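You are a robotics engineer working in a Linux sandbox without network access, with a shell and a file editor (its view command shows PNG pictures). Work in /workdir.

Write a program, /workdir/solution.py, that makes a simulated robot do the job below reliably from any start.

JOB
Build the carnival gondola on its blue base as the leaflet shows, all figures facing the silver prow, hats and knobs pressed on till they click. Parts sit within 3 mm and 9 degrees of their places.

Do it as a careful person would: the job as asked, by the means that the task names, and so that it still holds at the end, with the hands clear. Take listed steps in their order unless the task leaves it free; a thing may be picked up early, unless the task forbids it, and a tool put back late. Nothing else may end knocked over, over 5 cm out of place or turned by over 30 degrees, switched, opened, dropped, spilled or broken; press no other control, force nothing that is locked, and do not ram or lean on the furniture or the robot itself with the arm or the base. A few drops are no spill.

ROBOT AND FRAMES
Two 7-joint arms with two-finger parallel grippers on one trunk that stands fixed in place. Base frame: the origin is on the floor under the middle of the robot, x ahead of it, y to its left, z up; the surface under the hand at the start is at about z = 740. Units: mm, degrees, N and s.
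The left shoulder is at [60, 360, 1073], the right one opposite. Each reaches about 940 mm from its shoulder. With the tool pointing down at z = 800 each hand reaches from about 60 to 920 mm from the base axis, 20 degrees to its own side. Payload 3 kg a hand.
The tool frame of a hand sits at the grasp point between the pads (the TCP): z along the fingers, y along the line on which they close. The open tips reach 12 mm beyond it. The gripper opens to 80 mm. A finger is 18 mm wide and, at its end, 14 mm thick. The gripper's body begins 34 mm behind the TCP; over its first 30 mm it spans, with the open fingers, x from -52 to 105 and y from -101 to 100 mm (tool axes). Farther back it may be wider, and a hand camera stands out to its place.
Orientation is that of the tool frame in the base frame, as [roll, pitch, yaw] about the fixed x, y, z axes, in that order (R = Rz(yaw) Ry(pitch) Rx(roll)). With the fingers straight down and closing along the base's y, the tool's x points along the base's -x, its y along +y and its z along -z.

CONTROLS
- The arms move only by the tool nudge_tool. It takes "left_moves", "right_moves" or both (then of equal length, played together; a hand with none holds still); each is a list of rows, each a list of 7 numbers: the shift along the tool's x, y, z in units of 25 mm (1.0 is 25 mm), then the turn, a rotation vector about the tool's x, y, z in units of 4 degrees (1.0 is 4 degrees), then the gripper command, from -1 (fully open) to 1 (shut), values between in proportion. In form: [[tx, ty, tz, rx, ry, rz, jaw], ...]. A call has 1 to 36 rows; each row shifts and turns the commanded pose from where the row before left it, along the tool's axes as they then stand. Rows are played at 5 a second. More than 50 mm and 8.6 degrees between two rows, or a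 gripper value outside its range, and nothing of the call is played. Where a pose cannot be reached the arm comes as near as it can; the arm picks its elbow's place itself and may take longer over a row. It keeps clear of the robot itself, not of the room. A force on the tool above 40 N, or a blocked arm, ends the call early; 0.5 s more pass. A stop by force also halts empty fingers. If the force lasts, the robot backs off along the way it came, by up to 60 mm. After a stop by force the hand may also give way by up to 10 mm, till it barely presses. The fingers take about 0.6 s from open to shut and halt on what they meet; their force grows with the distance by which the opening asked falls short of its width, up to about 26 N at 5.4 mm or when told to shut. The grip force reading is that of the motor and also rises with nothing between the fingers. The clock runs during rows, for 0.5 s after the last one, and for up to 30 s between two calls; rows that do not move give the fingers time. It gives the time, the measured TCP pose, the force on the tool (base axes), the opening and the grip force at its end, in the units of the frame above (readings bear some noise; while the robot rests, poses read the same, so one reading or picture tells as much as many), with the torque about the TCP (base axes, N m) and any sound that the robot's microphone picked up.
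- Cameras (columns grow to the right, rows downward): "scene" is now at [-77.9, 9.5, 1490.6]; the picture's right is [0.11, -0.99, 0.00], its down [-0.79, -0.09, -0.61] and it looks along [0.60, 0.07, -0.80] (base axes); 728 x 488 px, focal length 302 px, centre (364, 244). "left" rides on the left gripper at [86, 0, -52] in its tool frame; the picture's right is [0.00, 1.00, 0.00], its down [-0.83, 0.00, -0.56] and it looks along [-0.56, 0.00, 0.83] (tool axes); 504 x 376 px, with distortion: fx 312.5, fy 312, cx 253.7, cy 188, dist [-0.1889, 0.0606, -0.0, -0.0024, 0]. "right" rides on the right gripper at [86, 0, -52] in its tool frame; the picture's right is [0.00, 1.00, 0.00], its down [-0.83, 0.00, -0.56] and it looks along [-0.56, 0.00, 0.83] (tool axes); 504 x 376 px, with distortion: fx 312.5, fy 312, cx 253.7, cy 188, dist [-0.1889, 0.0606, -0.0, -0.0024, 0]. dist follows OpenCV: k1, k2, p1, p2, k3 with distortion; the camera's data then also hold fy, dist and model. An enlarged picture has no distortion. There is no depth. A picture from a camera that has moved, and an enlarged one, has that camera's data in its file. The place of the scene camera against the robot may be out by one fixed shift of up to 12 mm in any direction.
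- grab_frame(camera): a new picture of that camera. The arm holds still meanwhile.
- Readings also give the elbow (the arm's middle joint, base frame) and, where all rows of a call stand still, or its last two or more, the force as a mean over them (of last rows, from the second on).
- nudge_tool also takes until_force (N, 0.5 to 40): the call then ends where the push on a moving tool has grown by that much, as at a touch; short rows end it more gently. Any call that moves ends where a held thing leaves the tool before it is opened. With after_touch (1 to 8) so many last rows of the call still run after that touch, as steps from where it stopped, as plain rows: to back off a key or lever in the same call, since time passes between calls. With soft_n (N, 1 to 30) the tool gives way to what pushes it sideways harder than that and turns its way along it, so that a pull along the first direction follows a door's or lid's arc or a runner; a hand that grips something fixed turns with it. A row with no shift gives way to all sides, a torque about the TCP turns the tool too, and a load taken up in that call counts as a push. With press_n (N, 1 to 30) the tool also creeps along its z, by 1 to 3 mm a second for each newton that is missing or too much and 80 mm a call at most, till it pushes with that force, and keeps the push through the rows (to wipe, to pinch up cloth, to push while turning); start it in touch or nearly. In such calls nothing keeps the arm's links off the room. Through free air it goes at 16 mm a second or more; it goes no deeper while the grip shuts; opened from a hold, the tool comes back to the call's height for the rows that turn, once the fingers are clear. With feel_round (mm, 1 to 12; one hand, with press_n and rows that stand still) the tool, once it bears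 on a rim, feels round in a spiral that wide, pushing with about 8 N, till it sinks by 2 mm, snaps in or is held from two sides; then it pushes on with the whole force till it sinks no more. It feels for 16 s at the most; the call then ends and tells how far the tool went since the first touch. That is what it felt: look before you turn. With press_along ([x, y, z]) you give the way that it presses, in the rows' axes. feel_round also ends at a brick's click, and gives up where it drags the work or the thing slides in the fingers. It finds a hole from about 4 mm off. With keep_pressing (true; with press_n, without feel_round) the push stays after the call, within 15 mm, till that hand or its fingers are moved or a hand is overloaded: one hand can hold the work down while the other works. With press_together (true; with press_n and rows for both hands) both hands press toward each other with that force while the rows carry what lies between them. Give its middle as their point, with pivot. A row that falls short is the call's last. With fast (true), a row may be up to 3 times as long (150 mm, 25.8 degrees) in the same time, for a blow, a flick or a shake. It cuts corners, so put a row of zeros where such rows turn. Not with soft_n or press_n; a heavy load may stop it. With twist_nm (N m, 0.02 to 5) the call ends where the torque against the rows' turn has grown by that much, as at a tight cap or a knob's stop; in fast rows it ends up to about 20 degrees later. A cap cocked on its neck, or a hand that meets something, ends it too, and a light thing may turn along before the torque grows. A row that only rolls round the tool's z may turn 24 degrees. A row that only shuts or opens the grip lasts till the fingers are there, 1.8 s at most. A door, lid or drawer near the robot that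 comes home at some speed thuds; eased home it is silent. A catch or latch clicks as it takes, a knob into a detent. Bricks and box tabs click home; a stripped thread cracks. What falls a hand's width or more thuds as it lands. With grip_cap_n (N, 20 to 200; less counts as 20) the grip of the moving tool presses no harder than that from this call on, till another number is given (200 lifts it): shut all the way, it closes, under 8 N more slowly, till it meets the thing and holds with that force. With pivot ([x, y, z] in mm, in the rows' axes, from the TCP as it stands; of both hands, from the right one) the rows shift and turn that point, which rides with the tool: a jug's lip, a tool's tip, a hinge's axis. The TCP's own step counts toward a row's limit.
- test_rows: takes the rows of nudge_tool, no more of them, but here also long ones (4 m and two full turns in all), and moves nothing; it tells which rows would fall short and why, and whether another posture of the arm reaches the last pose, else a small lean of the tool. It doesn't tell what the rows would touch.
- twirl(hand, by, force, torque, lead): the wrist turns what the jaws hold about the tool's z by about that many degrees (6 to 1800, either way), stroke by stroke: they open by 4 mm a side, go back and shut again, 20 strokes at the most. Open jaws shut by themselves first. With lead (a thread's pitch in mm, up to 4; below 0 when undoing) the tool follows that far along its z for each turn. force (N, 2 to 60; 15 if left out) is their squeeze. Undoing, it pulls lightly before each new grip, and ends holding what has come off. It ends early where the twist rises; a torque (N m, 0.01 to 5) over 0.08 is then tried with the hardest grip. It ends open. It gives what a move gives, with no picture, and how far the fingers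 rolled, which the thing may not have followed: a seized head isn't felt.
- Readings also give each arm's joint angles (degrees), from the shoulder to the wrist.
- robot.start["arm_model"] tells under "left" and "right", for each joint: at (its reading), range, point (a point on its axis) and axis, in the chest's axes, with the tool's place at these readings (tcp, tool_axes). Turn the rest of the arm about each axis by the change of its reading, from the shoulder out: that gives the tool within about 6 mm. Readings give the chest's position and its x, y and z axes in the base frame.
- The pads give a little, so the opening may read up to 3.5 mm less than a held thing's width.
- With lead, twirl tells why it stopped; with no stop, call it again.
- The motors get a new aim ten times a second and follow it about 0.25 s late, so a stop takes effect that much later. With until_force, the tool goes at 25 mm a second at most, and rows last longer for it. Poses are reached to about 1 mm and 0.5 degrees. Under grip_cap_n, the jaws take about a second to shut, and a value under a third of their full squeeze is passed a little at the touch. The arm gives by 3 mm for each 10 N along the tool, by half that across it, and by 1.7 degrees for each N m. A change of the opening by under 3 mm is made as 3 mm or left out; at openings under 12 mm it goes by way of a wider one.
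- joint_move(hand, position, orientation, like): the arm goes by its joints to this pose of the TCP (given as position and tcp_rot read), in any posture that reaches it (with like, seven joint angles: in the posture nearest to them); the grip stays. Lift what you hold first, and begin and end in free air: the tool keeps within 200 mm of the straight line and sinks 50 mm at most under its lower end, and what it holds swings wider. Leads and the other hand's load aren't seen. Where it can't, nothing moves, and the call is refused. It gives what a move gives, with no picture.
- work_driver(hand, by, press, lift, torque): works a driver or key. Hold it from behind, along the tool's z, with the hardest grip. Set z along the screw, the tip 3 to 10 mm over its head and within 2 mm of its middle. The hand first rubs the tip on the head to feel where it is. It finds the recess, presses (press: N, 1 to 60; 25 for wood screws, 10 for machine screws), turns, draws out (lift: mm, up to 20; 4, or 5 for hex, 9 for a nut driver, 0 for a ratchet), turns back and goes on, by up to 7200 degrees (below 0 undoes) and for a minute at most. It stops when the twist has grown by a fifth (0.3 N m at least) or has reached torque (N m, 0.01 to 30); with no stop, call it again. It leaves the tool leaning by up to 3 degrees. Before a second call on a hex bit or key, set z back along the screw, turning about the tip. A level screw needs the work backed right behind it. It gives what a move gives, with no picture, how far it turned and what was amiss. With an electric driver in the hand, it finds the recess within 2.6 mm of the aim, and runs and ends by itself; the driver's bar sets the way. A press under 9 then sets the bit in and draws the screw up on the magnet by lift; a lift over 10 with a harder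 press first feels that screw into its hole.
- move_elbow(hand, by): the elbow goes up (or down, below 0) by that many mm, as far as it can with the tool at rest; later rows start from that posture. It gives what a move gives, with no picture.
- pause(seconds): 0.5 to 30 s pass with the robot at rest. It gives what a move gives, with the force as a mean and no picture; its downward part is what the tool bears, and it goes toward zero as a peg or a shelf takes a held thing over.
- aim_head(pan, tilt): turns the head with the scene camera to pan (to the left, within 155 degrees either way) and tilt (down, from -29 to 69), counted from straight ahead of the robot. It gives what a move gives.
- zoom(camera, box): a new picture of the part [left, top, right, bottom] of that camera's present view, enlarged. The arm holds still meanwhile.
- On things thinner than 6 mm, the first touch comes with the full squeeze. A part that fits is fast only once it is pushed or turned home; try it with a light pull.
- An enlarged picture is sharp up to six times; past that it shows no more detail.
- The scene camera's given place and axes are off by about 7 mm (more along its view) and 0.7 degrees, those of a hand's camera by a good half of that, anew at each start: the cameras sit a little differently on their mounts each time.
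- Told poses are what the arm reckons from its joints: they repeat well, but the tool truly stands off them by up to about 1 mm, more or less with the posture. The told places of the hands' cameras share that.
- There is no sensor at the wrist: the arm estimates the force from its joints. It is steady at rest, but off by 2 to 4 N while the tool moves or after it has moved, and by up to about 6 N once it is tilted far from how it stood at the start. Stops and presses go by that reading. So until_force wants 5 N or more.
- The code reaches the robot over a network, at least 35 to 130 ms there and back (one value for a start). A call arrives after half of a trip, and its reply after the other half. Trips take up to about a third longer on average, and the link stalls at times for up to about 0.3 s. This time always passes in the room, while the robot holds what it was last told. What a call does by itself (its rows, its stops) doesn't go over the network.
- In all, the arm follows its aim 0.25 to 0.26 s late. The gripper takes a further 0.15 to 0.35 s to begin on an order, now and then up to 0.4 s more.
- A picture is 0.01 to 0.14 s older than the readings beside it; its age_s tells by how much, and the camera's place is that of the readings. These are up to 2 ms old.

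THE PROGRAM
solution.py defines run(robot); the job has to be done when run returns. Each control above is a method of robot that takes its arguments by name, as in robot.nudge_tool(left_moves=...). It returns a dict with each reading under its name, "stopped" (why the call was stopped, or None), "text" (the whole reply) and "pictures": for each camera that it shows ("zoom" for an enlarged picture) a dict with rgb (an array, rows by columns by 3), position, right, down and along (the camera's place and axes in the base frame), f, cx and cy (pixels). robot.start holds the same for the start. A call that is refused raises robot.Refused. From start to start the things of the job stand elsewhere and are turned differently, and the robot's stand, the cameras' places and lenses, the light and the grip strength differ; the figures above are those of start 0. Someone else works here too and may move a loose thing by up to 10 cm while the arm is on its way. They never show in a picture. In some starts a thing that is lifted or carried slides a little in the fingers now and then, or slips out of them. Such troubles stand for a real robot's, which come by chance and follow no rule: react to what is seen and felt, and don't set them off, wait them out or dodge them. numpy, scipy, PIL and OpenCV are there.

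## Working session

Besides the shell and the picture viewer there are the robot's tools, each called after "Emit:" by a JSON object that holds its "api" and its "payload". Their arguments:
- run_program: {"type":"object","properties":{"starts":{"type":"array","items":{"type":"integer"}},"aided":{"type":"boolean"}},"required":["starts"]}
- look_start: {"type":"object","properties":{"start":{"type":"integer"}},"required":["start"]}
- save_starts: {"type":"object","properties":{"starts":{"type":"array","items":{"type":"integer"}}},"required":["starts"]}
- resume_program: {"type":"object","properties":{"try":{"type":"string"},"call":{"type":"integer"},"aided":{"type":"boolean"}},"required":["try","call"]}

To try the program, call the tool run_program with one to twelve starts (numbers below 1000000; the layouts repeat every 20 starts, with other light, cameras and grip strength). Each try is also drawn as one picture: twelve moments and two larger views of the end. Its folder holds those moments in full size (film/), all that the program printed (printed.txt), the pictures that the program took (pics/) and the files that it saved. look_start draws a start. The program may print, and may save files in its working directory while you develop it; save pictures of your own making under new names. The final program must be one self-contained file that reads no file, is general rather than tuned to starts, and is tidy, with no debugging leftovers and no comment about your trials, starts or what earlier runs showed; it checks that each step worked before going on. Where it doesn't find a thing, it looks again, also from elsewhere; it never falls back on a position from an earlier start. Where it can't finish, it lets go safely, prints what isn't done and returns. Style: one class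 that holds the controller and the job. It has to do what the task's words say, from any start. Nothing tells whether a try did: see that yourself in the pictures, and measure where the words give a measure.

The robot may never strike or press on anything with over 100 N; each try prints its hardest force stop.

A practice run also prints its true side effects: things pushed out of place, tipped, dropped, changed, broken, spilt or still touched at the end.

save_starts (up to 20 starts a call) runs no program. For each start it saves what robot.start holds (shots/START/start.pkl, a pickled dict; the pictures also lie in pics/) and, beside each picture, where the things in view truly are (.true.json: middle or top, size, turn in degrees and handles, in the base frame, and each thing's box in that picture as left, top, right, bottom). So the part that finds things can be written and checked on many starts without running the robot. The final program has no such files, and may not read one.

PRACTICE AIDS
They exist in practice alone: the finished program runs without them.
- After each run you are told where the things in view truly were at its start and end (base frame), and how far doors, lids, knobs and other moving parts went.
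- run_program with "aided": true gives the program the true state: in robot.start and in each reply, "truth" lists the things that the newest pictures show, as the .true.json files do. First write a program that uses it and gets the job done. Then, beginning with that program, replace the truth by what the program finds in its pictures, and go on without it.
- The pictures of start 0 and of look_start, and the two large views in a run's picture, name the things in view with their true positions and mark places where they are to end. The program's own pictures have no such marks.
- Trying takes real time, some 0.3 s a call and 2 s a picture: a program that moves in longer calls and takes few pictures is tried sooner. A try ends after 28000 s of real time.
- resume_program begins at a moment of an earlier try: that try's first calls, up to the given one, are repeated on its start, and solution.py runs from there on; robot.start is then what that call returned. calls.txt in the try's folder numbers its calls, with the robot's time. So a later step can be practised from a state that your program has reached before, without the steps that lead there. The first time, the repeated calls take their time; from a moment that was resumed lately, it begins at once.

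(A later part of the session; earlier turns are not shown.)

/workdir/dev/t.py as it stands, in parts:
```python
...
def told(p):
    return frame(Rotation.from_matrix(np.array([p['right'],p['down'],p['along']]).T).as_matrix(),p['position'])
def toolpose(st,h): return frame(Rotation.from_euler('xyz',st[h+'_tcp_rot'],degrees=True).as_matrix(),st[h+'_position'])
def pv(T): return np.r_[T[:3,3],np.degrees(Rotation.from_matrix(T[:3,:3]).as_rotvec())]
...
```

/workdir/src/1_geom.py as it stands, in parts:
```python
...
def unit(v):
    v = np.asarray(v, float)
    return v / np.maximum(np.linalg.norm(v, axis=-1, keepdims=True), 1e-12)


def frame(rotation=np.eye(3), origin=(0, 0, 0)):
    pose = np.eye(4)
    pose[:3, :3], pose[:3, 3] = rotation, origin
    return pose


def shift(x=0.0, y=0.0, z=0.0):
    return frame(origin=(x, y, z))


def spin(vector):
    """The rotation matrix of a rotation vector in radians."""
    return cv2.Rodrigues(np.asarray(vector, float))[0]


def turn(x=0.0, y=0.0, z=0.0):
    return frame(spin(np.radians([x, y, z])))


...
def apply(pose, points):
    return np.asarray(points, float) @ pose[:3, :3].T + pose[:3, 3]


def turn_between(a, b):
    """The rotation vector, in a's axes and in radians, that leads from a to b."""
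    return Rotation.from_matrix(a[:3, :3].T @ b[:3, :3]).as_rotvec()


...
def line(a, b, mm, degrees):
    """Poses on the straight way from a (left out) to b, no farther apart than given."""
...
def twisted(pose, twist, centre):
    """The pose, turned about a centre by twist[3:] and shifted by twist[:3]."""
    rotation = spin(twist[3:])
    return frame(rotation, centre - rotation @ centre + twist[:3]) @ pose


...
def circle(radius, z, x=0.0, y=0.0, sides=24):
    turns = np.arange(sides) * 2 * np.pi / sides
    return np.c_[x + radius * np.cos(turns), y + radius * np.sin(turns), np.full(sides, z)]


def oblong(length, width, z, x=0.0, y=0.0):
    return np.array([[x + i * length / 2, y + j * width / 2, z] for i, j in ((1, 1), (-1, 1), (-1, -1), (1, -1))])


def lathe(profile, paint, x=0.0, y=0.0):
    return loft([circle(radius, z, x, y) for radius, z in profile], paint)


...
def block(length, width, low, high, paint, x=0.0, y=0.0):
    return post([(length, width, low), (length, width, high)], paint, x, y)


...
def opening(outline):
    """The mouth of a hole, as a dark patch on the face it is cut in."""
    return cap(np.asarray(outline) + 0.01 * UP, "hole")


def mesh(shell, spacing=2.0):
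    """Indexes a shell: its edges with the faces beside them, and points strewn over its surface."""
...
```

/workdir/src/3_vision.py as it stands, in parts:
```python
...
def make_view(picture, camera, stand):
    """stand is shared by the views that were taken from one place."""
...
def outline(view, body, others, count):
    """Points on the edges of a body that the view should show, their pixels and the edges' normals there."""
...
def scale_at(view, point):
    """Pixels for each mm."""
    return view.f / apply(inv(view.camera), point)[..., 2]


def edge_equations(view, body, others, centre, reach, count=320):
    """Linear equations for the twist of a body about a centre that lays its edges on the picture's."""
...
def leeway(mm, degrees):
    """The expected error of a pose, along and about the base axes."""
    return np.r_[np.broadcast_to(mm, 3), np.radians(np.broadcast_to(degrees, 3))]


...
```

View /tmp/m.png

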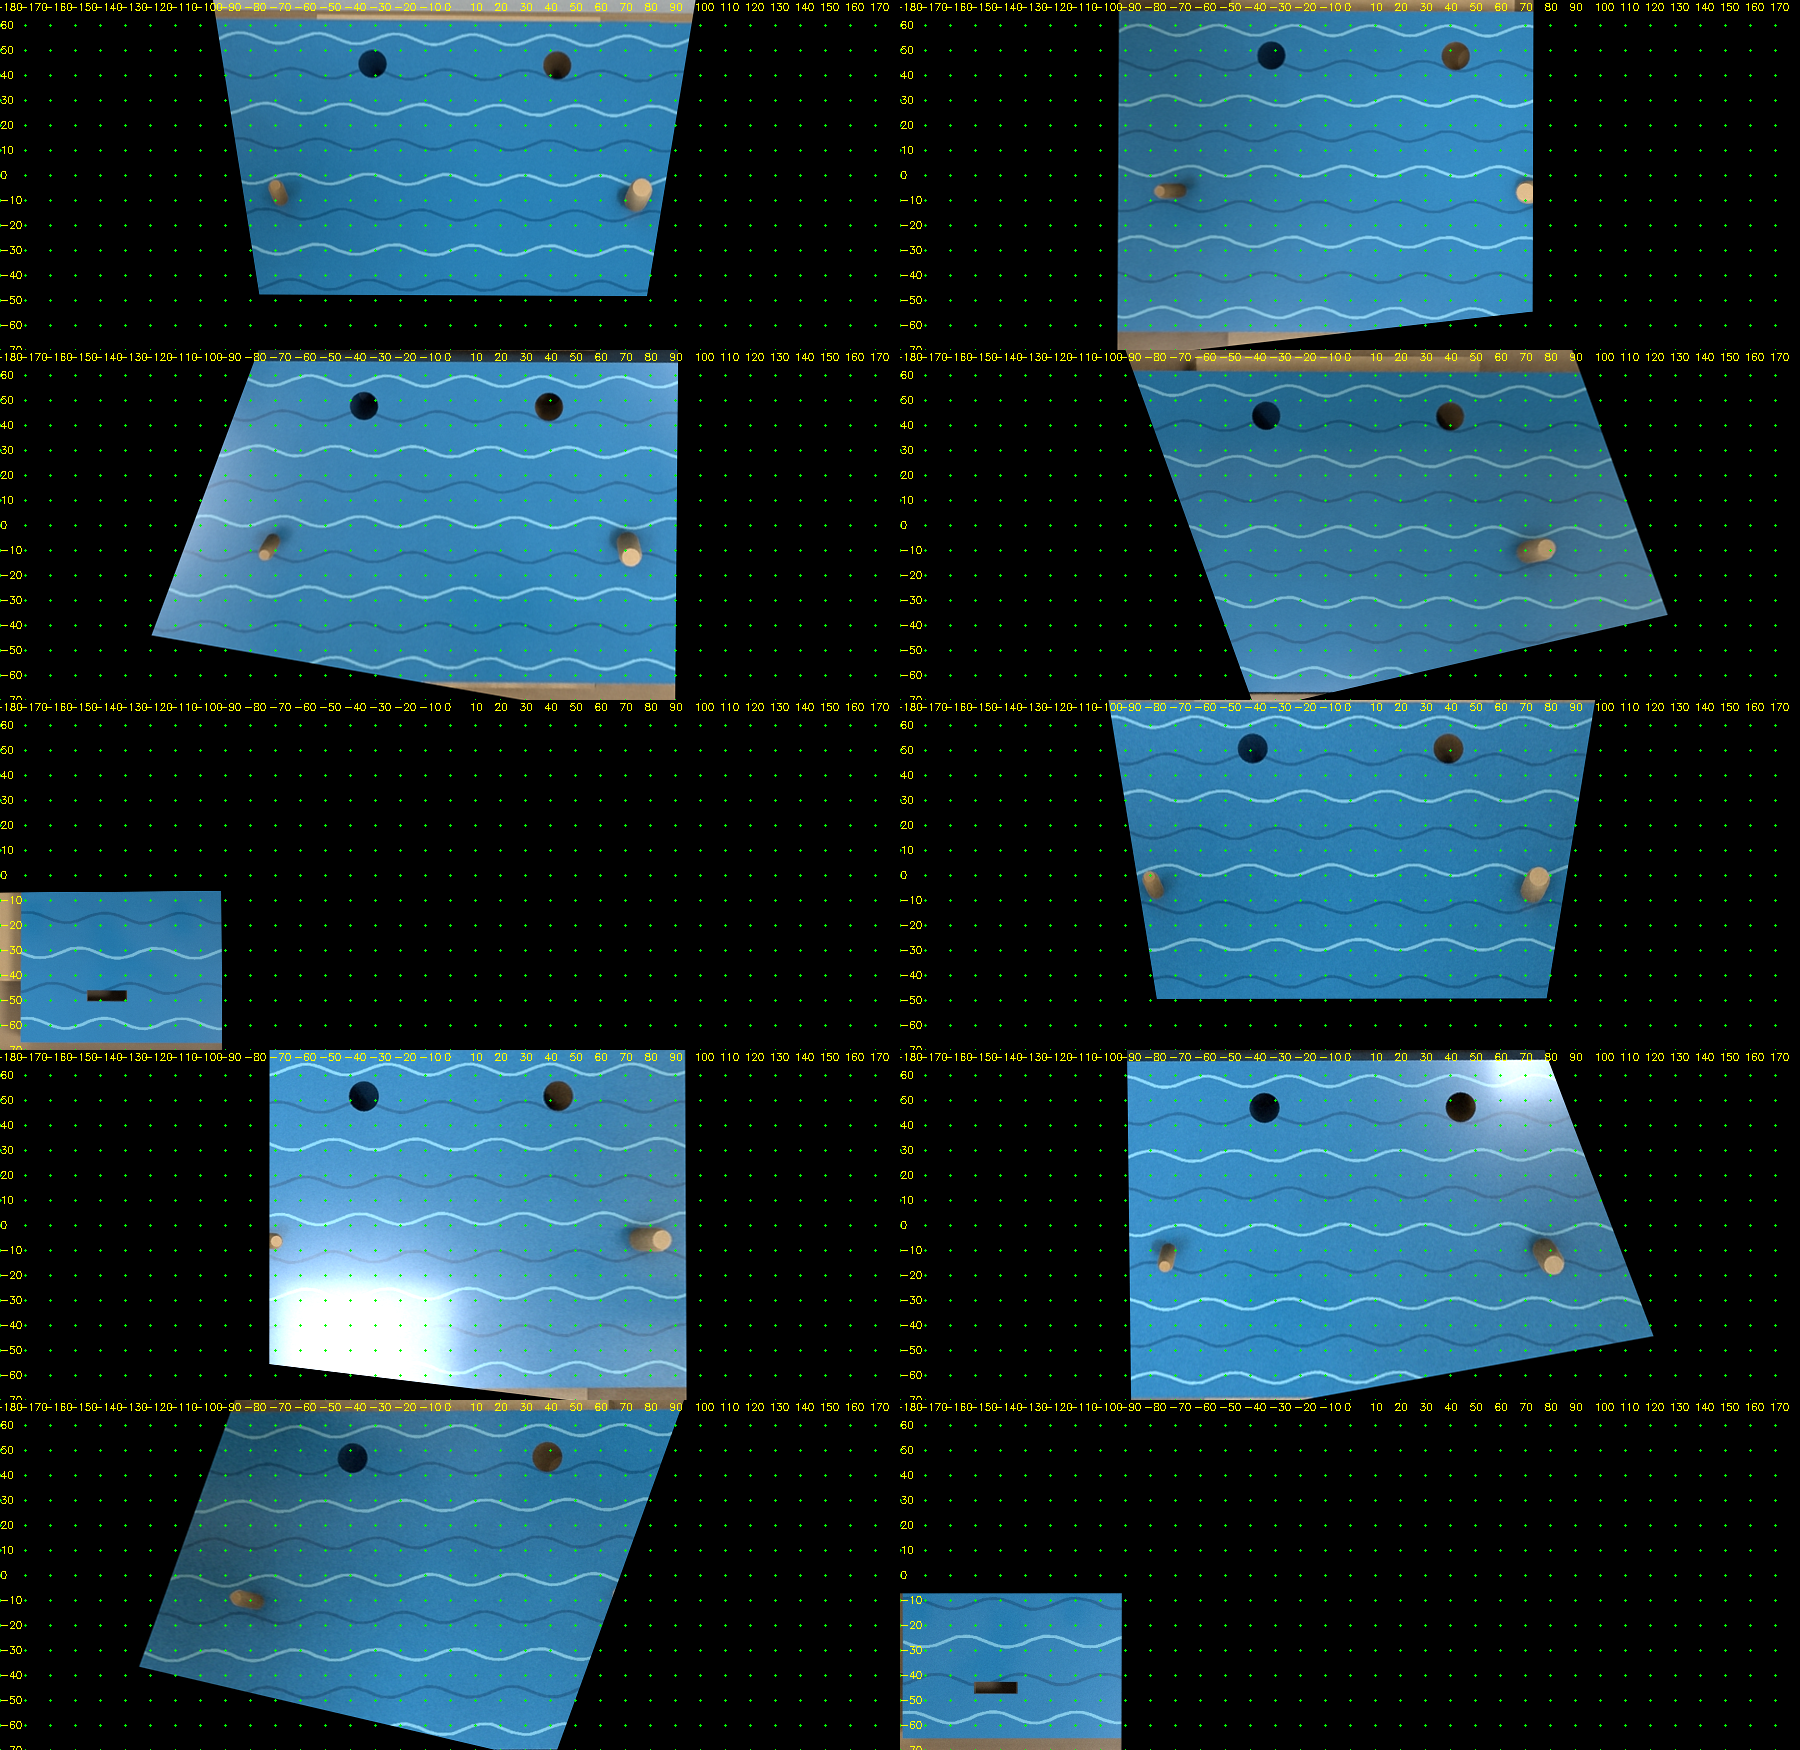

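```bash
cd /workdir
cat > src/4_arm.py <<'E'
# -------------------------------------------------------------------------------------------- arms

DOWN = np.diag([-1.0, 1.0, -1.0, 1.0])
MOUNT = frame(np.array([[0, 1, 0], [-0.8271, 0, -0.56205], [-0.56205, 0, 0.8271]]).T, (86.3, 0, -51.8))


def make_arm(model, chest):
    axes = unit(model["axis"]) @ chest[:3, :3].T
    skews = np.cross(np.eye(3), axes[:, None])
    tool = chest @ frame(Rotation.from_matrix(np.transpose(model["tool_axes"])).as_matrix(), model["tcp"])
    return Record(zero=np.radians(model["at"]), limits=np.radians(model["range"]), axes=axes, skews=skews,
                  squares=skews @ skews, points=apply(chest, model["point"]), tool=tool)


def forward(arm, joints):
    """The tool's pose, and a point on each joint's axis with its direction."""
    change = (joints - arm.zero)[:, None, None]
    turns = np.eye(3) + np.sin(change) * arm.skews + (1 - np.cos(change)) * arm.squares
    rotation, origin = np.eye(3), np.zeros(3)
    points, axes = np.empty((7, 3)), np.empty((7, 3))
    for k in range(7):
        points[k], axes[k] = rotation @ arm.points[k] + origin, rotation @ arm.axes[k]
        rotation = rotation @ turns[k]
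        origin = points[k] - rotation @ arm.points[k]
    return frame(rotation, origin) @ arm.tool, points, axes


def strain(arm, joints):
    """How far each joint is from where it is at ease: upper arm unrolled, all well inside their ranges."""
    low, high = arm.limits.T
    beyond = joints - np.clip(joints, low + 0.4, high - 0.4)
    return 4 * beyond + joints * [0, 0, 1, 0, 0.15, 0, 0]


def solve_arm(arm, pose, joints, ease=0.3):
    """The joint angles near the given ones that reach a pose, or None."""
    low, high = arm.limits.T + [[0.07], [-0.07]]
    for step in range(45):
        tool, points, axes = forward(arm, joints)
        error = np.r_[(pose[:3, 3] - tool[:3, 3]) / 300, cv2.Rodrigues(pose[:3, :3] @ tool[:3, :3].T)[0][:, 0]]
        if np.abs(error).max() < 1e-3 and (step > 10 or not ease):
            return joints
        slopes = np.c_[np.cross(axes, tool[:3, 3] - points) / 300, axes].T
        change = -strain(arm, joints) * ease * (step < 10)
        for _ in range(2):
            total = change + slopes.T @ np.linalg.solve(slopes @ slopes.T + 1e-3 * np.eye(6), error - slopes @ change)
            stuck = ((joints <= low) & (total < 0)) | ((joints >= high) & (total > 0))
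            if not stuck.any():
                break
            slopes[:, stuck] = change[stuck] = 0
        joints = np.clip(joints + total / max(1.0, np.abs(total).max() / 0.5), low, high)
    return None


def posture_for(arm, pose):
    """Joint angles that reach a pose with the elbow up, or None."""
    wrist = apply(pose, [0, 0, -200]) - arm.points[0]
    seed = np.array([np.arctan2(wrist[1], wrist[0]) * np.sign(arm.axes[0, 2]), 0.2, 0, 2.0, 0, 0.95, -0.8])
    roll = turn_between(forward(arm, seed)[0], pose)[2] * np.sign(arm.axes[6] @ arm.tool[:3, 2])
    seed[6] = np.clip(seed[6] + roll, *arm.limits[6])
    joints = solve_arm(arm, pose, seed)
    return joints if joints is not None and abs(joints[2]) < 1.0 else None


E
cat > dev/exp1.py <<'E'
import pickle,time
np.set_printoptions(precision=2,suppress=True,linewidth=200)
class X:
    def __init__(s,robot):
        s.r=robot; s.st=robot.start; s.jaw={'left':80,'right':80}; s.log=[]
        s.arm={h:make_arm(robot.start['arm_model'][h],shift(*robot.start['chest position'])) for h in s.jaw}
        s.aim={h:s.pose(h) for h in s.jaw}
    def pose(s,h): return frame(Rotation.from_euler('xyz',s.st[h+'_tcp_rot'],degrees=True).as_matrix(),s.st[h+'_position'])
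    def rep(s,h,tag):
        T=s.pose(h); print(tag,h,T[:3,3],'err',T[:3,3]-s.aim[h][:3,3],np.degrees(turn_between(s.aim[h],T)),s.st['stopped'],s.st['t'],s.st[h+'_wrist_force'],s.st[h+'_width'],s.st[h+'_gripper_force'],[l for l in s.st['text'].split('\n') if not l.startswith(('left_','right_','chest','head','t:')) and 'joints allow' not in l])
    def jm(s,h,T):
        q=posture_for(s.arm[h],T)
        if q is None: print('no ik',h,T[:3,3]); return False
        try: s.st=s.r.joint_move(hand=h,position=T[:3,3].tolist(),orientation=Rotation.from_matrix(T[:3,:3]).as_euler('xyz',degrees=True).tolist(),like=np.degrees(q).tolist())
        except s.r.Refused as e: print('refused',e,np.degrees(q)); return False
        s.aim[h]=T; s.rep(h,'jm'); print('    ',np.degrees(q),s.st[h+'_joint angles']); return True
    def go(s,h,T,mm=30,still=0,**kw):
        rows=[]; a=s.aim[h]
        for b in line(a,T,mm,8)+[T]*still:
            rows.append([*map(float,(inv(a)@b)[:3,3]/25),*map(float,np.degrees(turn_between(a,b))/4),1-s.jaw[h]/40]); a=b
        for i in range(0,len(rows),36): s.st=s.r.nudge_tool(**{h+'_moves':rows[i:i+36]},**kw)
        s.aim[h]=T; s.rep(h,'go')
    def grip(s,h,w): s.jaw[h]=w; s.go(h,s.aim[h],still=2)
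    def box(s,h,box,tag):
        o=s.r.zoom(camera=h,box=box)
        s.log.append(dict(tag=tag,hand=h,pic=o['pictures']['zoom'],box=box,st={k:v for k,v in s.st.items() if k not in('pictures','text')},truth=o.get('truth')))
    def zoom(s,h,P,size,tag=''):
        v=apply(inv(s.pose(h)@MOUNT),P); x,y=v[:2]/v[2]; r2=x*x+y*y; k=1-.1889*r2+.0606*r2*r2
        u,w=253.7+312.5*x*k,188+312*y*k; hh=max(31.4,size/2*312/v[2]); hw=hh*504/376
        if 0<u<504 and 0<w<376: s.box(h,[int(max(0,u-hw)),int(max(0,w-hh)),int(min(504,u+hw)),int(min(376,w+hh))],tag)
    def view(s,h,P,yaw,tilt,dist):
        ok=s.jm(h,shift(*P)@turn(z=yaw)@DOWN@turn(y=tilt)@shift(*-apply(MOUNT,[0,0,dist])))
        s.st=s.r.pause(seconds=1.0); return ok
    def save(s): pickle.dump(s.log,open('log.pkl','wb')); print(' '*3000)
E
cat src/*.py dev/exp1.py > solution.py; cat >> solution.py <<'E'
def run(robot):
    x=X(robot); print(time.time())
    try:
        B=shift(533,-20,765)@turn(z=-90); H=shift(396,-20,780)@turn(z=-90)
        x.jm('left',shift(450,380,1050)@DOWN)
        for h,sg in (('right',-1),('left',1)):
            for yaw,tilt,d in [(0,0,280),(-sg*90,0,300),(-sg*170,0,280),(sg*60,0,300),(0,34,280),(-sg*90,-30,300),(-sg*45,20,220),(0,-20,200)]:
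                if x.view(h,B[:3,3],yaw,tilt,d):
                    for p in ([-140,-20,0],[-55,20,0],[55,20,0],[150,-30,0],[150,40,0]): x.zoom(h,apply(B,p),100,'base')
            x.view(h,B[:3,3],-sg*90,25,200)
            for w in (80,40,2,80):
                x.grip(h,w)
                for s in (-1,1): x.zoom(h,apply(x.pose(h),[0,s*(w/2+7),3]),30,'fing')
            for yaw,tilt,d in [(0,34,250),(-sg*170,-10,250),(-sg*90,10,280)]:
                if x.view(h,H[:3,3],yaw,tilt,d):
                    for p in (-110,-35,40,110): x.zoom(h,apply(H,[p,0,0]),75,'hull')
            x.jm(h,shift(450,sg*380,1050)@DOWN)
        x.view('left',[520,-130,1050],-90,-55,350)
        for yaw in (0,90):
            x.jm('right',shift(520,-130,1000)@turn(z=yaw)@DOWN); x.st=robot.pause(seconds=1)
            x.zoom('left',[520,-130,1050],180,'grip'); x.box('left',[0,0,504,376],'grip')
    finally:
        print(time.time()); x.save()
E
```

```text
(no output)
```

Emit:
{"api": "run_program", "payload": {"starts": [2,22,6], "aided": true}}

```text
start 2: the program ran to its end; ended at 162 s after 189 calls; force stops 0; side effects: none; picture: runs/007_start2/film.png
truly, at the start (base frame, mm): gondola hull middle [396.0, -20.0, 773.0], turned -90.0 degrees; red seat middle [417.0, 293.0, 772.0], turned -96.0 degrees; pink lady figure middle [435.0, 333.0, 776.0], turned 91.0 degrees; purple gentleman figure middle [328.0, 161.0, 776.0], turned 84.0 degrees; striped gondolier figure middle [339.0, 77.0, 776.0], turned -129.0 degrees; silver prow comb middle [583.0, -270.0, 793.0], turned -90.0 degrees; gold stern curl middle [523.0, -261.0, 783.0], turned -90.0 degrees; wooden oar middle [463.0, -280.0, 797.0], turned -90.0 degrees; little lantern middle [615.0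, -318.0, 775.0], turned -77.0 degrees; red striped pole middle [533.0, -365.0, 810.0], turned -90.0 degrees; blue striped pole middle [468.0, -365.0, 810.0], turned -90.0 degrees; straw hat middle [600.0, 244.0, 756.0], turned 1.0 degrees; black hat middle [533.0, 329.0, 757.0], turned -90.0 degrees; gold knob middle [399.0, -363.0, 758.0], turned 32.0 degrees; gold knob middle [429.0, -255.0, 758.0], turned -157.0 degrees; canal base middle [533.0, -20.0, 763.0], turned -90.0 degrees
truly, at the end (base frame, mm): gondola hull middle [396.0, -20.0, 773.0], turned -90.0 degrees; red seat middle [417.0, 293.0, 772.0], turned -96.0 degrees; pink lady figure middle [435.0, 333.0, 776.0], turned 91.0 degrees; purple gentleman figure middle [328.0, 161.0, 776.0], turned 84.0 degrees; striped gondolier figure middle [339.0, 77.0, 776.0], turned -129.0 degrees; silver prow comb middle [583.0, -270.0, 793.0], turned -90.0 degrees; gold stern curl middle [523.0, -261.0, 783.0], turned -90.0 degrees; wooden oar middle [463.0, -280.0, 797.0], turned -90.0 degrees; little lantern middle [615.0, -318.0, 775.0], turned -77.0 degrees; red striped pole middle [533.0, -365.0, 810.0], turned -90.0 degrees; blue striped pole middle [468.0, -365.0, 810.0], turned -90.0 degrees; straw hat middle [600.0, 244.0, 756.0], turned 1.0 degrees; black hat middle [533.0, 329.0, 757.0], turned -90.0 degrees; gold knob middle [399.0, -363.0, 758.0], turned 32.0 degrees; gold knob middle [429.0, -255.0, 758.0], turned -157.0 degrees; canal base middle [533.0, -20.0, 763.0], turned -90.0 degrees

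start 22: the program ran to its end; ended at 159 s after 189 calls; force stops 0; side effects: none; picture: runs/007_start22/film.png
truly, at the start (base frame, mm): gondola hull middle [396.0, -20.0, 773.0], turned -90.0 degrees; red seat middle [417.0, 293.0, 772.0], turned -95.0 degrees; pink lady figure middle [435.0, 333.0, 776.0], turned 91.0 degrees; purple gentleman figure middle [328.0, 161.0, 776.0], turned 84.0 degrees; striped gondolier figure middle [339.0, 77.0, 776.0], turned -129.0 degrees; silver prow comb middle [583.0, -269.0, 793.0], turned -90.0 degrees; gold stern curl middle [523.0, -260.0, 783.0], turned -90.0 degrees; wooden oar middle [463.0, -279.0, 797.0], turned -90.0 degrees; little lantern middle [615.0, -318.0, 775.0], turned -77.0 degrees; red striped pole middle [533.0, -365.0, 810.0], turned -90.0 degrees; blue striped pole middle [468.0, -365.0, 810.0], turned -90.0 degrees; straw hat middle [600.0, 244.0, 756.0], turned 1.0 degrees; black hat middle [533.0, 329.0, 757.0], turned -90.0 degrees; gold knob middle [399.0, -363.0, 758.0], turned 32.0 degrees; gold knob middle [429.0, -255.0, 758.0], turned -157.0 degrees; canal base middle [533.0, -20.0, 763.0], turned -90.0 degrees
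truly, at the end (base frame, mm): gondola hull middle [396.0, -20.0, 773.0], turned -90.0 degrees; red seat middle [417.0, 293.0, 772.0], turned -95.0 degrees; pink lady figure middle [435.0, 333.0, 776.0], turned 91.0 degrees; purple gentleman figure middle [328.0, 161.0, 776.0], turned 84.0 degrees; striped gondolier figure middle [339.0, 77.0, 776.0], turned -129.0 degrees; silver prow comb middle [583.0, -269.0, 793.0], turned -90.0 degrees; gold stern curl middle [523.0, -260.0, 783.0], turned -90.0 degrees; wooden oar middle [463.0, -279.0, 797.0], turned -90.0 degrees; little lantern middle [615.0, -318.0, 775.0], turned -77.0 degrees; red striped pole middle [533.0, -365.0, 810.0], turned -90.0 degrees; blue striped pole middle [468.0, -365.0, 810.0], turned -90.0 degrees; straw hat middle [600.0, 244.0, 756.0], turned 1.0 degrees; black hat middle [533.0, 329.0, 757.0], turned -90.0 degrees; gold knob middle [399.0, -363.0, 758.0], turned 32.0 degrees; gold knob middle [429.0, -255.0, 758.0], turned -157.0 degrees; canal base middle [533.0, -20.0, 763.0], turned -90.0 degrees

start 6: the program ran to its end; ended at 172 s after 189 calls; force stops 0; side effects: none; picture: runs/007_start6/film.png
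truly, at the start (base frame, mm): gondola hull middle [396.0, -20.0, 773.0], turned -90.0 degrees; red seat middle [444.0, 381.0, 772.0], turned -106.0 degrees; pink lady figure middle [310.0, 5.0, 776.0], turned 9.0 degrees; purple gentleman figure middle [616.0, 248.0, 776.0], turned 65.0 degrees; striped gondolier figure middle [339.0, 230.0, 776.0], turned 103.0 degrees; silver prow comb middle [583.0, -269.0, 793.0], turned -90.0 degrees; gold stern curl middle [523.0, -260.0, 783.0], turned -90.0 degrees; wooden oar middle [463.0, -279.0, 797.0], turned -90.0 degrees; little lantern middle [672.0, -302.0, 764.0], turned -153.0 degrees; red striped pole middle [533.0, -365.0, 810.0], turned -90.0 degrees; blue striped pole middle [468.0, -365.0, 810.0], turned -90.0 degrees; straw hat middle [705.0, 313.0, 745.0], turned -136.0 degrees; black hat middle [533.0, 329.0, 757.0], turned -90.0 degrees; gold knob middle [374.0, -289.0, 758.0], turned -11.0 degrees; gold knob middle [433.0, -362.0, 758.0], turned 169.0 degrees; canal base middle [533.0, -20.0, 763.0], turned -90.0 degrees
truly, at the end (base frame, mm): gondola hull middle [396.0, -20.0, 773.0], turned -90.0 degrees; red seat middle [444.0, 381.0, 772.0], turned -106.0 degrees; pink lady figure middle [310.0, 5.0, 776.0], turned 9.0 degrees; purple gentleman figure middle [616.0, 248.0, 776.0], turned 65.0 degrees; striped gondolier figure middle [339.0, 230.0, 776.0], turned 103.0 degrees; silver prow comb middle [583.0, -269.0, 793.0], turned -90.0 degrees; gold stern curl middle [523.0, -260.0, 783.0], turned -90.0 degrees; wooden oar middle [463.0, -279.0, 797.0], turned -90.0 degrees; little lantern middle [672.0, -302.0, 764.0], turned -153.0 degrees; red striped pole middle [533.0, -365.0, 810.0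], turned -90.0 degrees; blue striped pole middle [468.0, -365.0, 810.0], turned -90.0 degrees; straw hat middle [705.0, 313.0, 745.0], turned -136.0 degrees; black hat middle [533.0, 329.0, 757.0], turned -90.0 degrees; gold knob middle [374.0, -289.0, 758.0], turned -11.0 degrees; gold knob middle [433.0, -362.0, 758.0], turned 169.0 degrees; canal base middle [533.0, -20.0, 763.0], turned -90.0 degrees
```

```bash
cd /workdir; ls runs; for r in runs/00[789]*; do grep -E "^[0-9]{8}|refused|no ik" $r/printed.txt; done; sed -n 2,20p runs/007*/printed.txt | cut -c1-150
```

```text
002_start0
003_start2
004_start2
005_start2
006_start2
007_start2
007_start22
007_start6
1798707134.3003435
1798707295.9380958
1798707134.1846416
1798707285.7510889
1798707134.1801462
1798707288.9487188
jm left [ 450.   380.1 1050.5] err [0.  0.1 0.5] [-0.1  0.1  0.1] None 1.9 [0.9, -0.8, -1.0] 80.0 0.0 []
     [ -2.91 -26.24   0.   148.65  -0.    57.59  -2.91] [-2.7, -26.3, -0.2, 148.6, -0.2, 57.8, -2.8]
jm right [462.  -20.6 945.2] err [ 0.07 -0.6   0.41] [ 0.   0.1 -0. ] None 4.2 [0.7, -0.7, -0.6] 80.0 0.1 []
     [ 40.21   6.43  -0.   130.85  -0.01  42.72  40.21] [39.0, 6.3, 1.2, 130.9, -0.2, 42.8, 40.2]
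jm right [ 532.9 -101.8  960.7] err [-0.1   0.52 -0.63] [ 0.2 -0.2  0. ] None 10.0 [0.6, -1.5, -0.9] 80.0 0.0 []
     [ 28.58   6.6    0.   127.71  -0.01  45.68 -61.43] [26.2, 6.6, 2.4, 127.9, -0.3, 45.2, -61.2]
jm right [603.1 -32.4 944.3] err [ 0.11 -0.06 -0.49] [-0.1 -0.2 -0.2] None 14.4 [-0.8, -1.7, 0.0] 80.0 0.1 []
     [  31.1    22.62    0.    106.99   -0.01   50.38 -138.9 ] [30.0, 22.8, 1.2, 106.8, -0.5, 50.7, -138.8]
jm right [491.7  51.4 961. ] err [-0.14  0.11 -0.33] [ 0.1 -0.  -0.2] None 22.8 [0.4, -0.6, 0.5] 80.0 0.0 []
     [ 48.23  15.42  -4.86 115.3    1.7   49.35 102.43] [48.5, 15.5, -5.1, 115.2, 1.8, 49.5, 102.2]
jm right [574.7 -19.9 953.3] err [ 0.09  0.1  -0.5 ] [-0.19  0.   -0.17] None 27.4 [-0.5, -1.4, 0.0] 80.0 0.0 []
     [27.23 38.3   1.34 78.61 14.67 93.57 25.41] [26.4, 38.3, 2.5, 78.8, 14.3, 93.3, 25.6]
jm right [ 532.8 -189.   894. ] err [-0.2   0.45  0.13] [ 0.   -0.    0.17] None 33.5 [0.0, -2.2, 0.8] 80.0 0.0 []
     [  11.33    9.16    3.48  137.91   52.34   36.87 -119.2 ] [9.7, 9.1, 5.2, 138.0, 52.0, 36.8, -118.8]
jm right [539.8 -13.5 900. ] err [ 0.14 -0.16 -0.09] [-0.27 -0.1  -0.09] None 39.0 [0.4, -1.4, 0.5] 80.0 0.0 []
     [36.92 30.18 -0.27 99.28 -2.88 70.36 -6.9 ] [37.1, 30.1, -0.5, 99.4, -2.5, 70.3, -7.2]
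jm right [469.4 -20.3 863. ] err [-0.2  -0.3   0.16] [0. 0. 0.] None 43.6 [-0.4, -1.4, 0.3] 80.0 0.0 []
     [ 46.02  15.42  -8.07 137.72 -42.81  15.05  78.92] [48.3, 15.4, -10.2, 138.0, -41.3, 14.7, 77.8]
jm right [532.9   4.5 878.6] err [-0.1   0.15 -0.41] [-0.3  0.1  0. ] None 49.0 [-1.0, -2.0, 0.6] 80.0 0.0 []
```

```bash
cd /workdir
cat > dev/ba.py <<'E'
exec(open('/workdir/dev/t.py').read())
def load(run,tags=None,cal=None):
    """views with the camera = told tool (from the picture) * nominal mount (or calibration)"""
    L=pickle.load(open(f'/workdir/runs/{run}/log.pkl','rb')); V=[]
    off={h:np.median([l['pic']['position']-(toolpose(l['st'],h)@MOUNT)[:3,3] for l in L if l['hand']==h] or [[0,0,0]],0) for h in ('left','right')}
    for k,l in enumerate(L):
        if 'dist' in l['pic'] or (tags and not any(t in l['tag'] for t in tags)): continue
        h=l['hand']; C=shift(*-off[h])@told(l['pic'])
        v=make_view(l['pic'],C,(run,h,l['st']['t'])); v.rgb=v.rgb.astype(np.uint8); v.tool=C@inv(MOUNT); v.cam=(run.split('start')[1],h); v.tag=l['tag']; v.k=k; v.st=l['st']; v.hand=h; v.run=run; v.truth=l.get('truth')
        if cal: 
            c=cal[v.cam]; v.camera=v.tool@c['M']; v.f*=c['f']; 
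        V.append(v)
    return V
def emaps(v,s):
    t=cv2.resize(v.tones,None,fx=s,fy=s,interpolation=cv2.INTER_AREA); t=cv2.GaussianBlur(t,(0,0),.7)
    gx=cv2.Sobel(t,-1,1,0)/8; gy=cv2.Sobel(t,-1,0,1)/8
    sl=np.array([np.linalg.norm(gx*np.cos(a)+gy*np.sin(a),axis=2) for a in np.arange(8)*np.pi/8])
    st=np.maximum(sl-np.roll(sl,4,0),0); return st/(st+.08)
def best_shift(v,b,mm,others=()):
    P,px,n=outline(v,b,others,300)
    if len(P)<20: return None
    sc=np.median(scale_at(v,P)); s=min(1,1.5/sc); R=int(mm*sc*s); E=np.pad(emaps(v,s),((0,0),(R+2,R+2),(R+2,R+2)))
    ch=np.round(np.arctan2(n[:,1],n[:,0])*8/np.pi).astype(int)%8; q=np.round((px+.5)*s-.5).astype(int)+2
    S=sum(E[c,y:y+2*R+1,x:x+2*R+1] for c,(x,y) in zip(ch,q))/len(q)
    yy,xx=np.mgrid[-R:R+1,-R:R+1]; S=S*(1-.1*(xx*xx+yy*yy)/R/R)
    y,x=np.unravel_index(S.argmax(),S.shape); return np.array([x-R,y-R])/s
def shape_jac(fn,par,keys):
    base=np.array([t for t,_ in fn(par)]).reshape(-1,3); D=[]
    for k in keys:
        p=dict(par); p[k]+=1e-3; D.append((np.array([t for t,_ in fn(p)]).reshape(-1,3)-base)/1e-3)
    m=mesh(fn(par),6)
    from scipy.spatial import cKDTree
    idx=cKDTree(base).query(m.corners)[1]
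    D=np.array(D).reshape(len(keys),len(base),3)[:,idx]; D[abs(D)>20]=0
    return m,D
def point_jac(m,D,X):
    a,b=m.corners[m.edges[:,0]],m.corners[m.edges[:,1]]; d=b-a
    t=np.clip(((X[:,None]-a)*d).sum(2)/(d*d).sum(1),0,1); e=(((a+t[...,None]*d-X[:,None])**2).sum(2)).argmin(1); t=t[np.arange(len(X)),e][None,:,None]
    return D[:,m.edges[e,0]]*(1-t)+D[:,m.edges[e,1]]*t
def bundle(obs,fn,par,keys,reaches,cal=None,calsig=None,standsig=leeway(.5,.1),posesig=leeway(5,3),parsig=1.0,init=0,others=lambda v:(),pp=1e-6,count=320,verbose=True):
    """obs: (view, body) or (view, body, extra pose after body.pose)"""
    moved={}; par=dict(par)
    for it,reach in enumerate(reaches):
        m,D=shape_jac(fn,par,keys); cols={}; sig=[]
        def col(key,s):
            if key not in cols: cols[key]=np.arange(len(sig),len(sig)+len(s)); sig.extend(s)
            return cols[key]
        col('par',[parsig]*len(keys)); blocks=[]
        for v,b in obs:
            b.mesh=m; c=b.pose[:3,3]; sh=np.zeros(2)
            if it<init:
                sh=best_shift(v,b,10 if it==0 else 3,others(v))
                if sh is None: continue
            v.centre=v.centre+sh
            P,px,n=outline(v,b,others(v),count); J,r,cl,w=edge_equations(v,b,others(v),c,reach,count); v.centre=v.centre-sh
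            if len(r)==0: continue
            r=r+n@sh; a=J[:,:3]; t=v.tool[:3,3]
            Js=[np.einsum('kni,ni->nk',point_jac(m,D,apply(inv(b.pose),P)),a@b.pose[:3,:3]),J,-np.c_[a,np.cross(P-t,a)]]
            ix=[cols['par'],col(id(b),posesig),col(v.stand,standsig)]
            if calsig is not None:
                R=v.camera[:3,:3]
                Js.append(np.c_[-a@R,-np.cross(P-v.camera[:3,3],a)@R,((px-v.centre-sh)*n).sum(1),n*v.f/312]); ix.append(col(v.cam,np.r_[calsig,pp,pp]))
            blocks.append((np.hstack(Js),np.concatenate(ix).astype(int),r,cl,w+np.abs(sh).max()*2))
        N=len(sig); prior=np.array(sig)**-2.; mv=np.zeros(N)
        for k,ix in cols.items(): mv[ix]=moved.get(k,0)
        x=np.zeros(N)
        for nar in (1,.8,.6,.5,.5)+((.2,.1,.05) if it<init else ()):
            Hh=np.diag(prior); g=-prior*mv; res=[]
            for J,ix,r,cl,w in blocks:
                e=r-J@x[ix]; ww=.5*cl**2/(1+(e/(nar*w))**2)**2; Hh[np.ix_(ix,ix)]+=J.T@(J*ww[:,None]); g[ix]+=J.T@(ww*r); res.append(e[cl>.3])
            x=np.linalg.solve(Hh,g)
        for k,ix in cols.items(): moved[k]=moved.get(k,0)+x[ix]
        for k,d in zip(keys,x[cols['par']]): par[k]+=d
        for b in {id(b):b for v,b in obs}.values():
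            if id(b) in cols: b.pose=twisted(b.pose,x[cols[id(b)]],b.pose[:3,3])
        if calsig is not None:
            for k in cal:
                if k in cols: d=x[cols[k]]; cal[k]['M']=cal[k]['M']@frame(spin(d[3:6]),d[:3]); cal[k]['f']*=1+d[6]; cal[k]['pp']=cal[k].get('pp',0)+d[7:]
        for v in {id(v):v for v,b in obs}.values():
            if v.stand in cols: v.camera=twisted(v.camera,x[cols[v.stand]],v.tool[:3,3])
            if v.cam in cols: d=x[cols[v.cam]]; v.camera=v.camera@frame(spin(d[3:6]),d[:3]); v.f*=1+d[6]; v.centre=v.centre+d[7:]*v.f/312
        if verbose or it==len(reaches)-1: print('it',it,'median |res| px',np.median(abs(np.concatenate(res))).round(3))
    sd=np.sqrt(np.diag(np.linalg.inv(Hh)))
    print(', '.join(f'{k}={par[k]:.2f}'+(f'(+-{s:.2f})' if s>.08 else '') for k,s in zip(keys,sd[cols['par']])))
    m=mesh(fn(par),6)
    for v,b in obs: b.mesh=m
    return par,moved,{k:sd[ix] for k,ix in cols.items()}
E
cat > /tmp/a.py <<'E'
exec(open('/workdir/dev/ba.py').read())
def base(p):
    p=Record(**p)
    return block(350,p.W,-14,0,lambda q:'blue' if q[2]>-13 else 'plain')+opening(circle(p.r,0,p.x1,p.y1))+opening(circle(p.r,0,p.x2,p.y2))+opening(oblong(p.sl,p.sw,0,p.sx,p.sy))+lathe([(p.ra,0),(p.ra,p.h-1.5),(p.ta,p.h)],'wood',p.xa,p.ya)+lathe([(p.rb,0),(p.rb,p.h-1.5),(p.tb,p.h)],'wood',p.xb,p.yb)
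par=dict(W=130,r=5.8,x1=-35,y1=47,x2=41,y2=47,sl=16.6,sw=4.6,sx=-141.5,sy=-46,ra=3,ta=2.2,rb=4.5,tb=3.7,h=10,xa=-73,ya=-8,xb=74,yb=-8)
obs=[];cal={};bs=[]
for run in ('007_start2','007_start22','007_start6'):
    b=Record(pose=shift(533,-20,765)@turn(z=-90)); bs.append(b)
    for v in load(run,['base']): obs.append((v,b)); cal[v.cam]=dict(M=MOUNT,f=1.)
par,moved,sd=bundle(obs,base,par,list(par),[2,2,1.5,1,.7,.4,.3,.3],cal,np.r_[leeway(5,1),.03],init=2,pp=5)
for k,c in cal.items(): print(k,pv(inv(MOUNT)@c['M']),round(c['f'],4),c['pp'],sd[k]*[1,1,1,57,57,57,100,1,1])
for b in bs: print(pv(b.pose))
for k,d in moved.items():
    if isinstance(k,tuple) and len(k)==3 and k[0]!='007_start22': print(k,d*[1,1,1,57,57,57])
pickle.dump(cal,open('dev/cal.pkl','wb'))
E
time python3 /tmp/a.py
```

```text
it 0 median |res| px 0.166
it 1 median |res| px 0.138
it 2 median |res| px 0.148
it 3 median |res| px 0.142
it 4 median |res| px 0.137
it 5 median |res| px 0.132
it 6 median |res| px 0.131
it 7 median |res| px 0.131
W=130.04, r=5.59, x1=-35.07, y1=47.05, x2=39.98, y2=47.08, sl=15.84, sw=4.03, sx=-140.03, sy=-45.98, ra=2.98, ta=2.07, rb=4.53, tb=3.62, h=8.17, xa=-72.05, ya=-8.02, xb=71.99, yb=-8.00
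('2', 'right') [ 2.65  1.18 -4.97 -0.32 -0.18 -0.31] 1.0008 [-0.06  0.54] [0.3  0.32 0.48 0.06 0.05 0.07 0.11 0.16 0.33]
('2', 'left') [-0.86 -3.53 10.05 -0.61 -0.25  0.01] 1.0013 [0.11 0.57] [0.29 0.32 0.45 0.06 0.05 0.07 0.09 0.16 0.31]
('22', 'right') [-2.1   0.89 -1.59 -0.1   0.21 -0.04] 1.0 [0.07 0.23] [0.3  0.32 0.47 0.06 0.05 0.07 0.1  0.16 0.32]
('22', 'left') [-2.51 -1.89  1.73 -0.31 -0.1   0.07] 0.9991 [0.08 0.12] [0.3  0.32 0.46 0.06 0.05 0.07 0.1  0.16 0.32]
('6', 'right') [-0.39  3.06 -2.5  -0.27  0.07 -0.32] 1.0016 [-0.04  0.73] [0.3  0.32 0.48 0.06 0.05 0.07 0.11 0.17 0.34]
('6', 'left') [-0.19 -0.65 -3.66 -0.43 -0.04  0.12] 0.9996 [0.13 0.05] [0.3  0.32 0.46 0.06 0.06 0.07 0.1  0.17 0.32]
[532.6  -19.71 766.73   0.01   0.09 -89.98]
[533.25 -19.87 766.35   0.08  -0.04 -89.98]
[533.06 -20.09 766.86   0.     0.01 -89.98]
('007_start2', 'right', 5.8) [ 0.2   0.42  0.29 -0.04 -0.04  0.01]
('007_start2', 'right', 11.5) [ 0.52 -0.07 -0.2  -0.08 -0.02 -0.01]
('007_start2', 'right', 16.0) [ 0.62 -0.11 -0.12 -0.06 -0.01 -0.01]
('007_start2', 'right', 24.3) [ 0.39  0.06  0.22  0.04 -0.12 -0.  ]
('007_start2', 'right', 29.0) [ 0.22 -0.28 -0.01 -0.01 -0.06  0.01]
('007_start2', 'right', 35.0) [ 0.25 -0.23 -0.22 -0.07 -0.03 -0.01]
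('007_start2', 'right', 40.5) [ 0.08 -0.09 -0.05 -0.09 -0.03  0.03]
('007_start2', 'right', 45.2) [ 0.47  0.42  0.01  0.01 -0.08  0.  ]
('007_start2', 'left', 79.6) [-0.29  0.21  0.12  0.02  0.01 -0.03]
('007_start2', 'left', 85.3) [-0.17 -0.23  0.14  0.03  0.06  0.  ]
('007_start2', 'left', 89.8) [-0.31 -0.03 -0.27 -0.01  0.14 -0.02]
('007_start2', 'left', 98.1) [-0.6   0.18 -0.29  0.01 -0.01 -0.  ]
('007_start2', 'left', 102.5) [-0.19 -0.04 -0.08  0.02  0.07 -0.01]
('007_start2', 'left', 108.6) [-0.51 -0.24  0.38 -0.01  0.05  0.01]
('007_start2', 'left', 113.8) [-0.27 -0.2  -0.07  0.04  0.02  0.01]
('007_start2', 'left', 118.4) [-0.41  0.25  0.13  0.06  0.    0.02]
('007_start6', 'right', 5.0) [-0.02  0.05  0.25 -0.06  0.   -0.01]
('007_start6', 'right', 10.5) [-0.11 -0.15  0.25 -0.05  0.03 -0.02]
('007_start6', 'right', 15.5) [ 0.13 -0.12 -0.22 -0.05  0.03  0.  ]
('007_start6', 'right', 24.3) [-0.16 -0.21  0.01 -0.   -0.1  -0.02]
('007_start6', 'right', 29.2) [ 0.06 -0.23  0.11  0.01 -0.04  0.04]
('007_start6', 'right', 35.7) [-0.15  0.02 -0.23 -0.05 -0.   -0.02]
('007_start6', 'right', 41.5) [ 0.07 -0.02 -0.08 -0.11 -0.01  0.05]
('007_start6', 'right', 46.5) [ 0.3   0.12  0.    0.01 -0.05 -0.  ]
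('007_start6', 'left', 82.7) [ 0.02 -0.07 -0.18  0.01  0.02 -0.01]
('007_start6', 'left', 88.2) [-0.12  0.01  0.07  0.05  0.04 -0.01]
('007_start6', 'left', 93.0) [ 0.22  0.14 -0.02 -0.01  0.11 -0.01]
('007_start6', 'left', 101.7) [-0.19  0.3  -0.24 -0.   -0.03  0.01]
('007_start6', 'left', 106.6) [ 0.17 -0.09 -0.09 -0.01 -0.   -0.  ]
('007_start6', 'left', 113.1) [0.05 0.14 0.35 0.07 0.03 0.02]
('007_start6', 'left', 118.9) [-0.18 -0.01  0.02  0.01 -0.    0.01]
('007_start6', 'left', 124.0) [-0.1   0.14 -0.01  0.07 -0.02  0.02]
real	0m40.220s
user	0m39.096s
sys	0m1.145s
```

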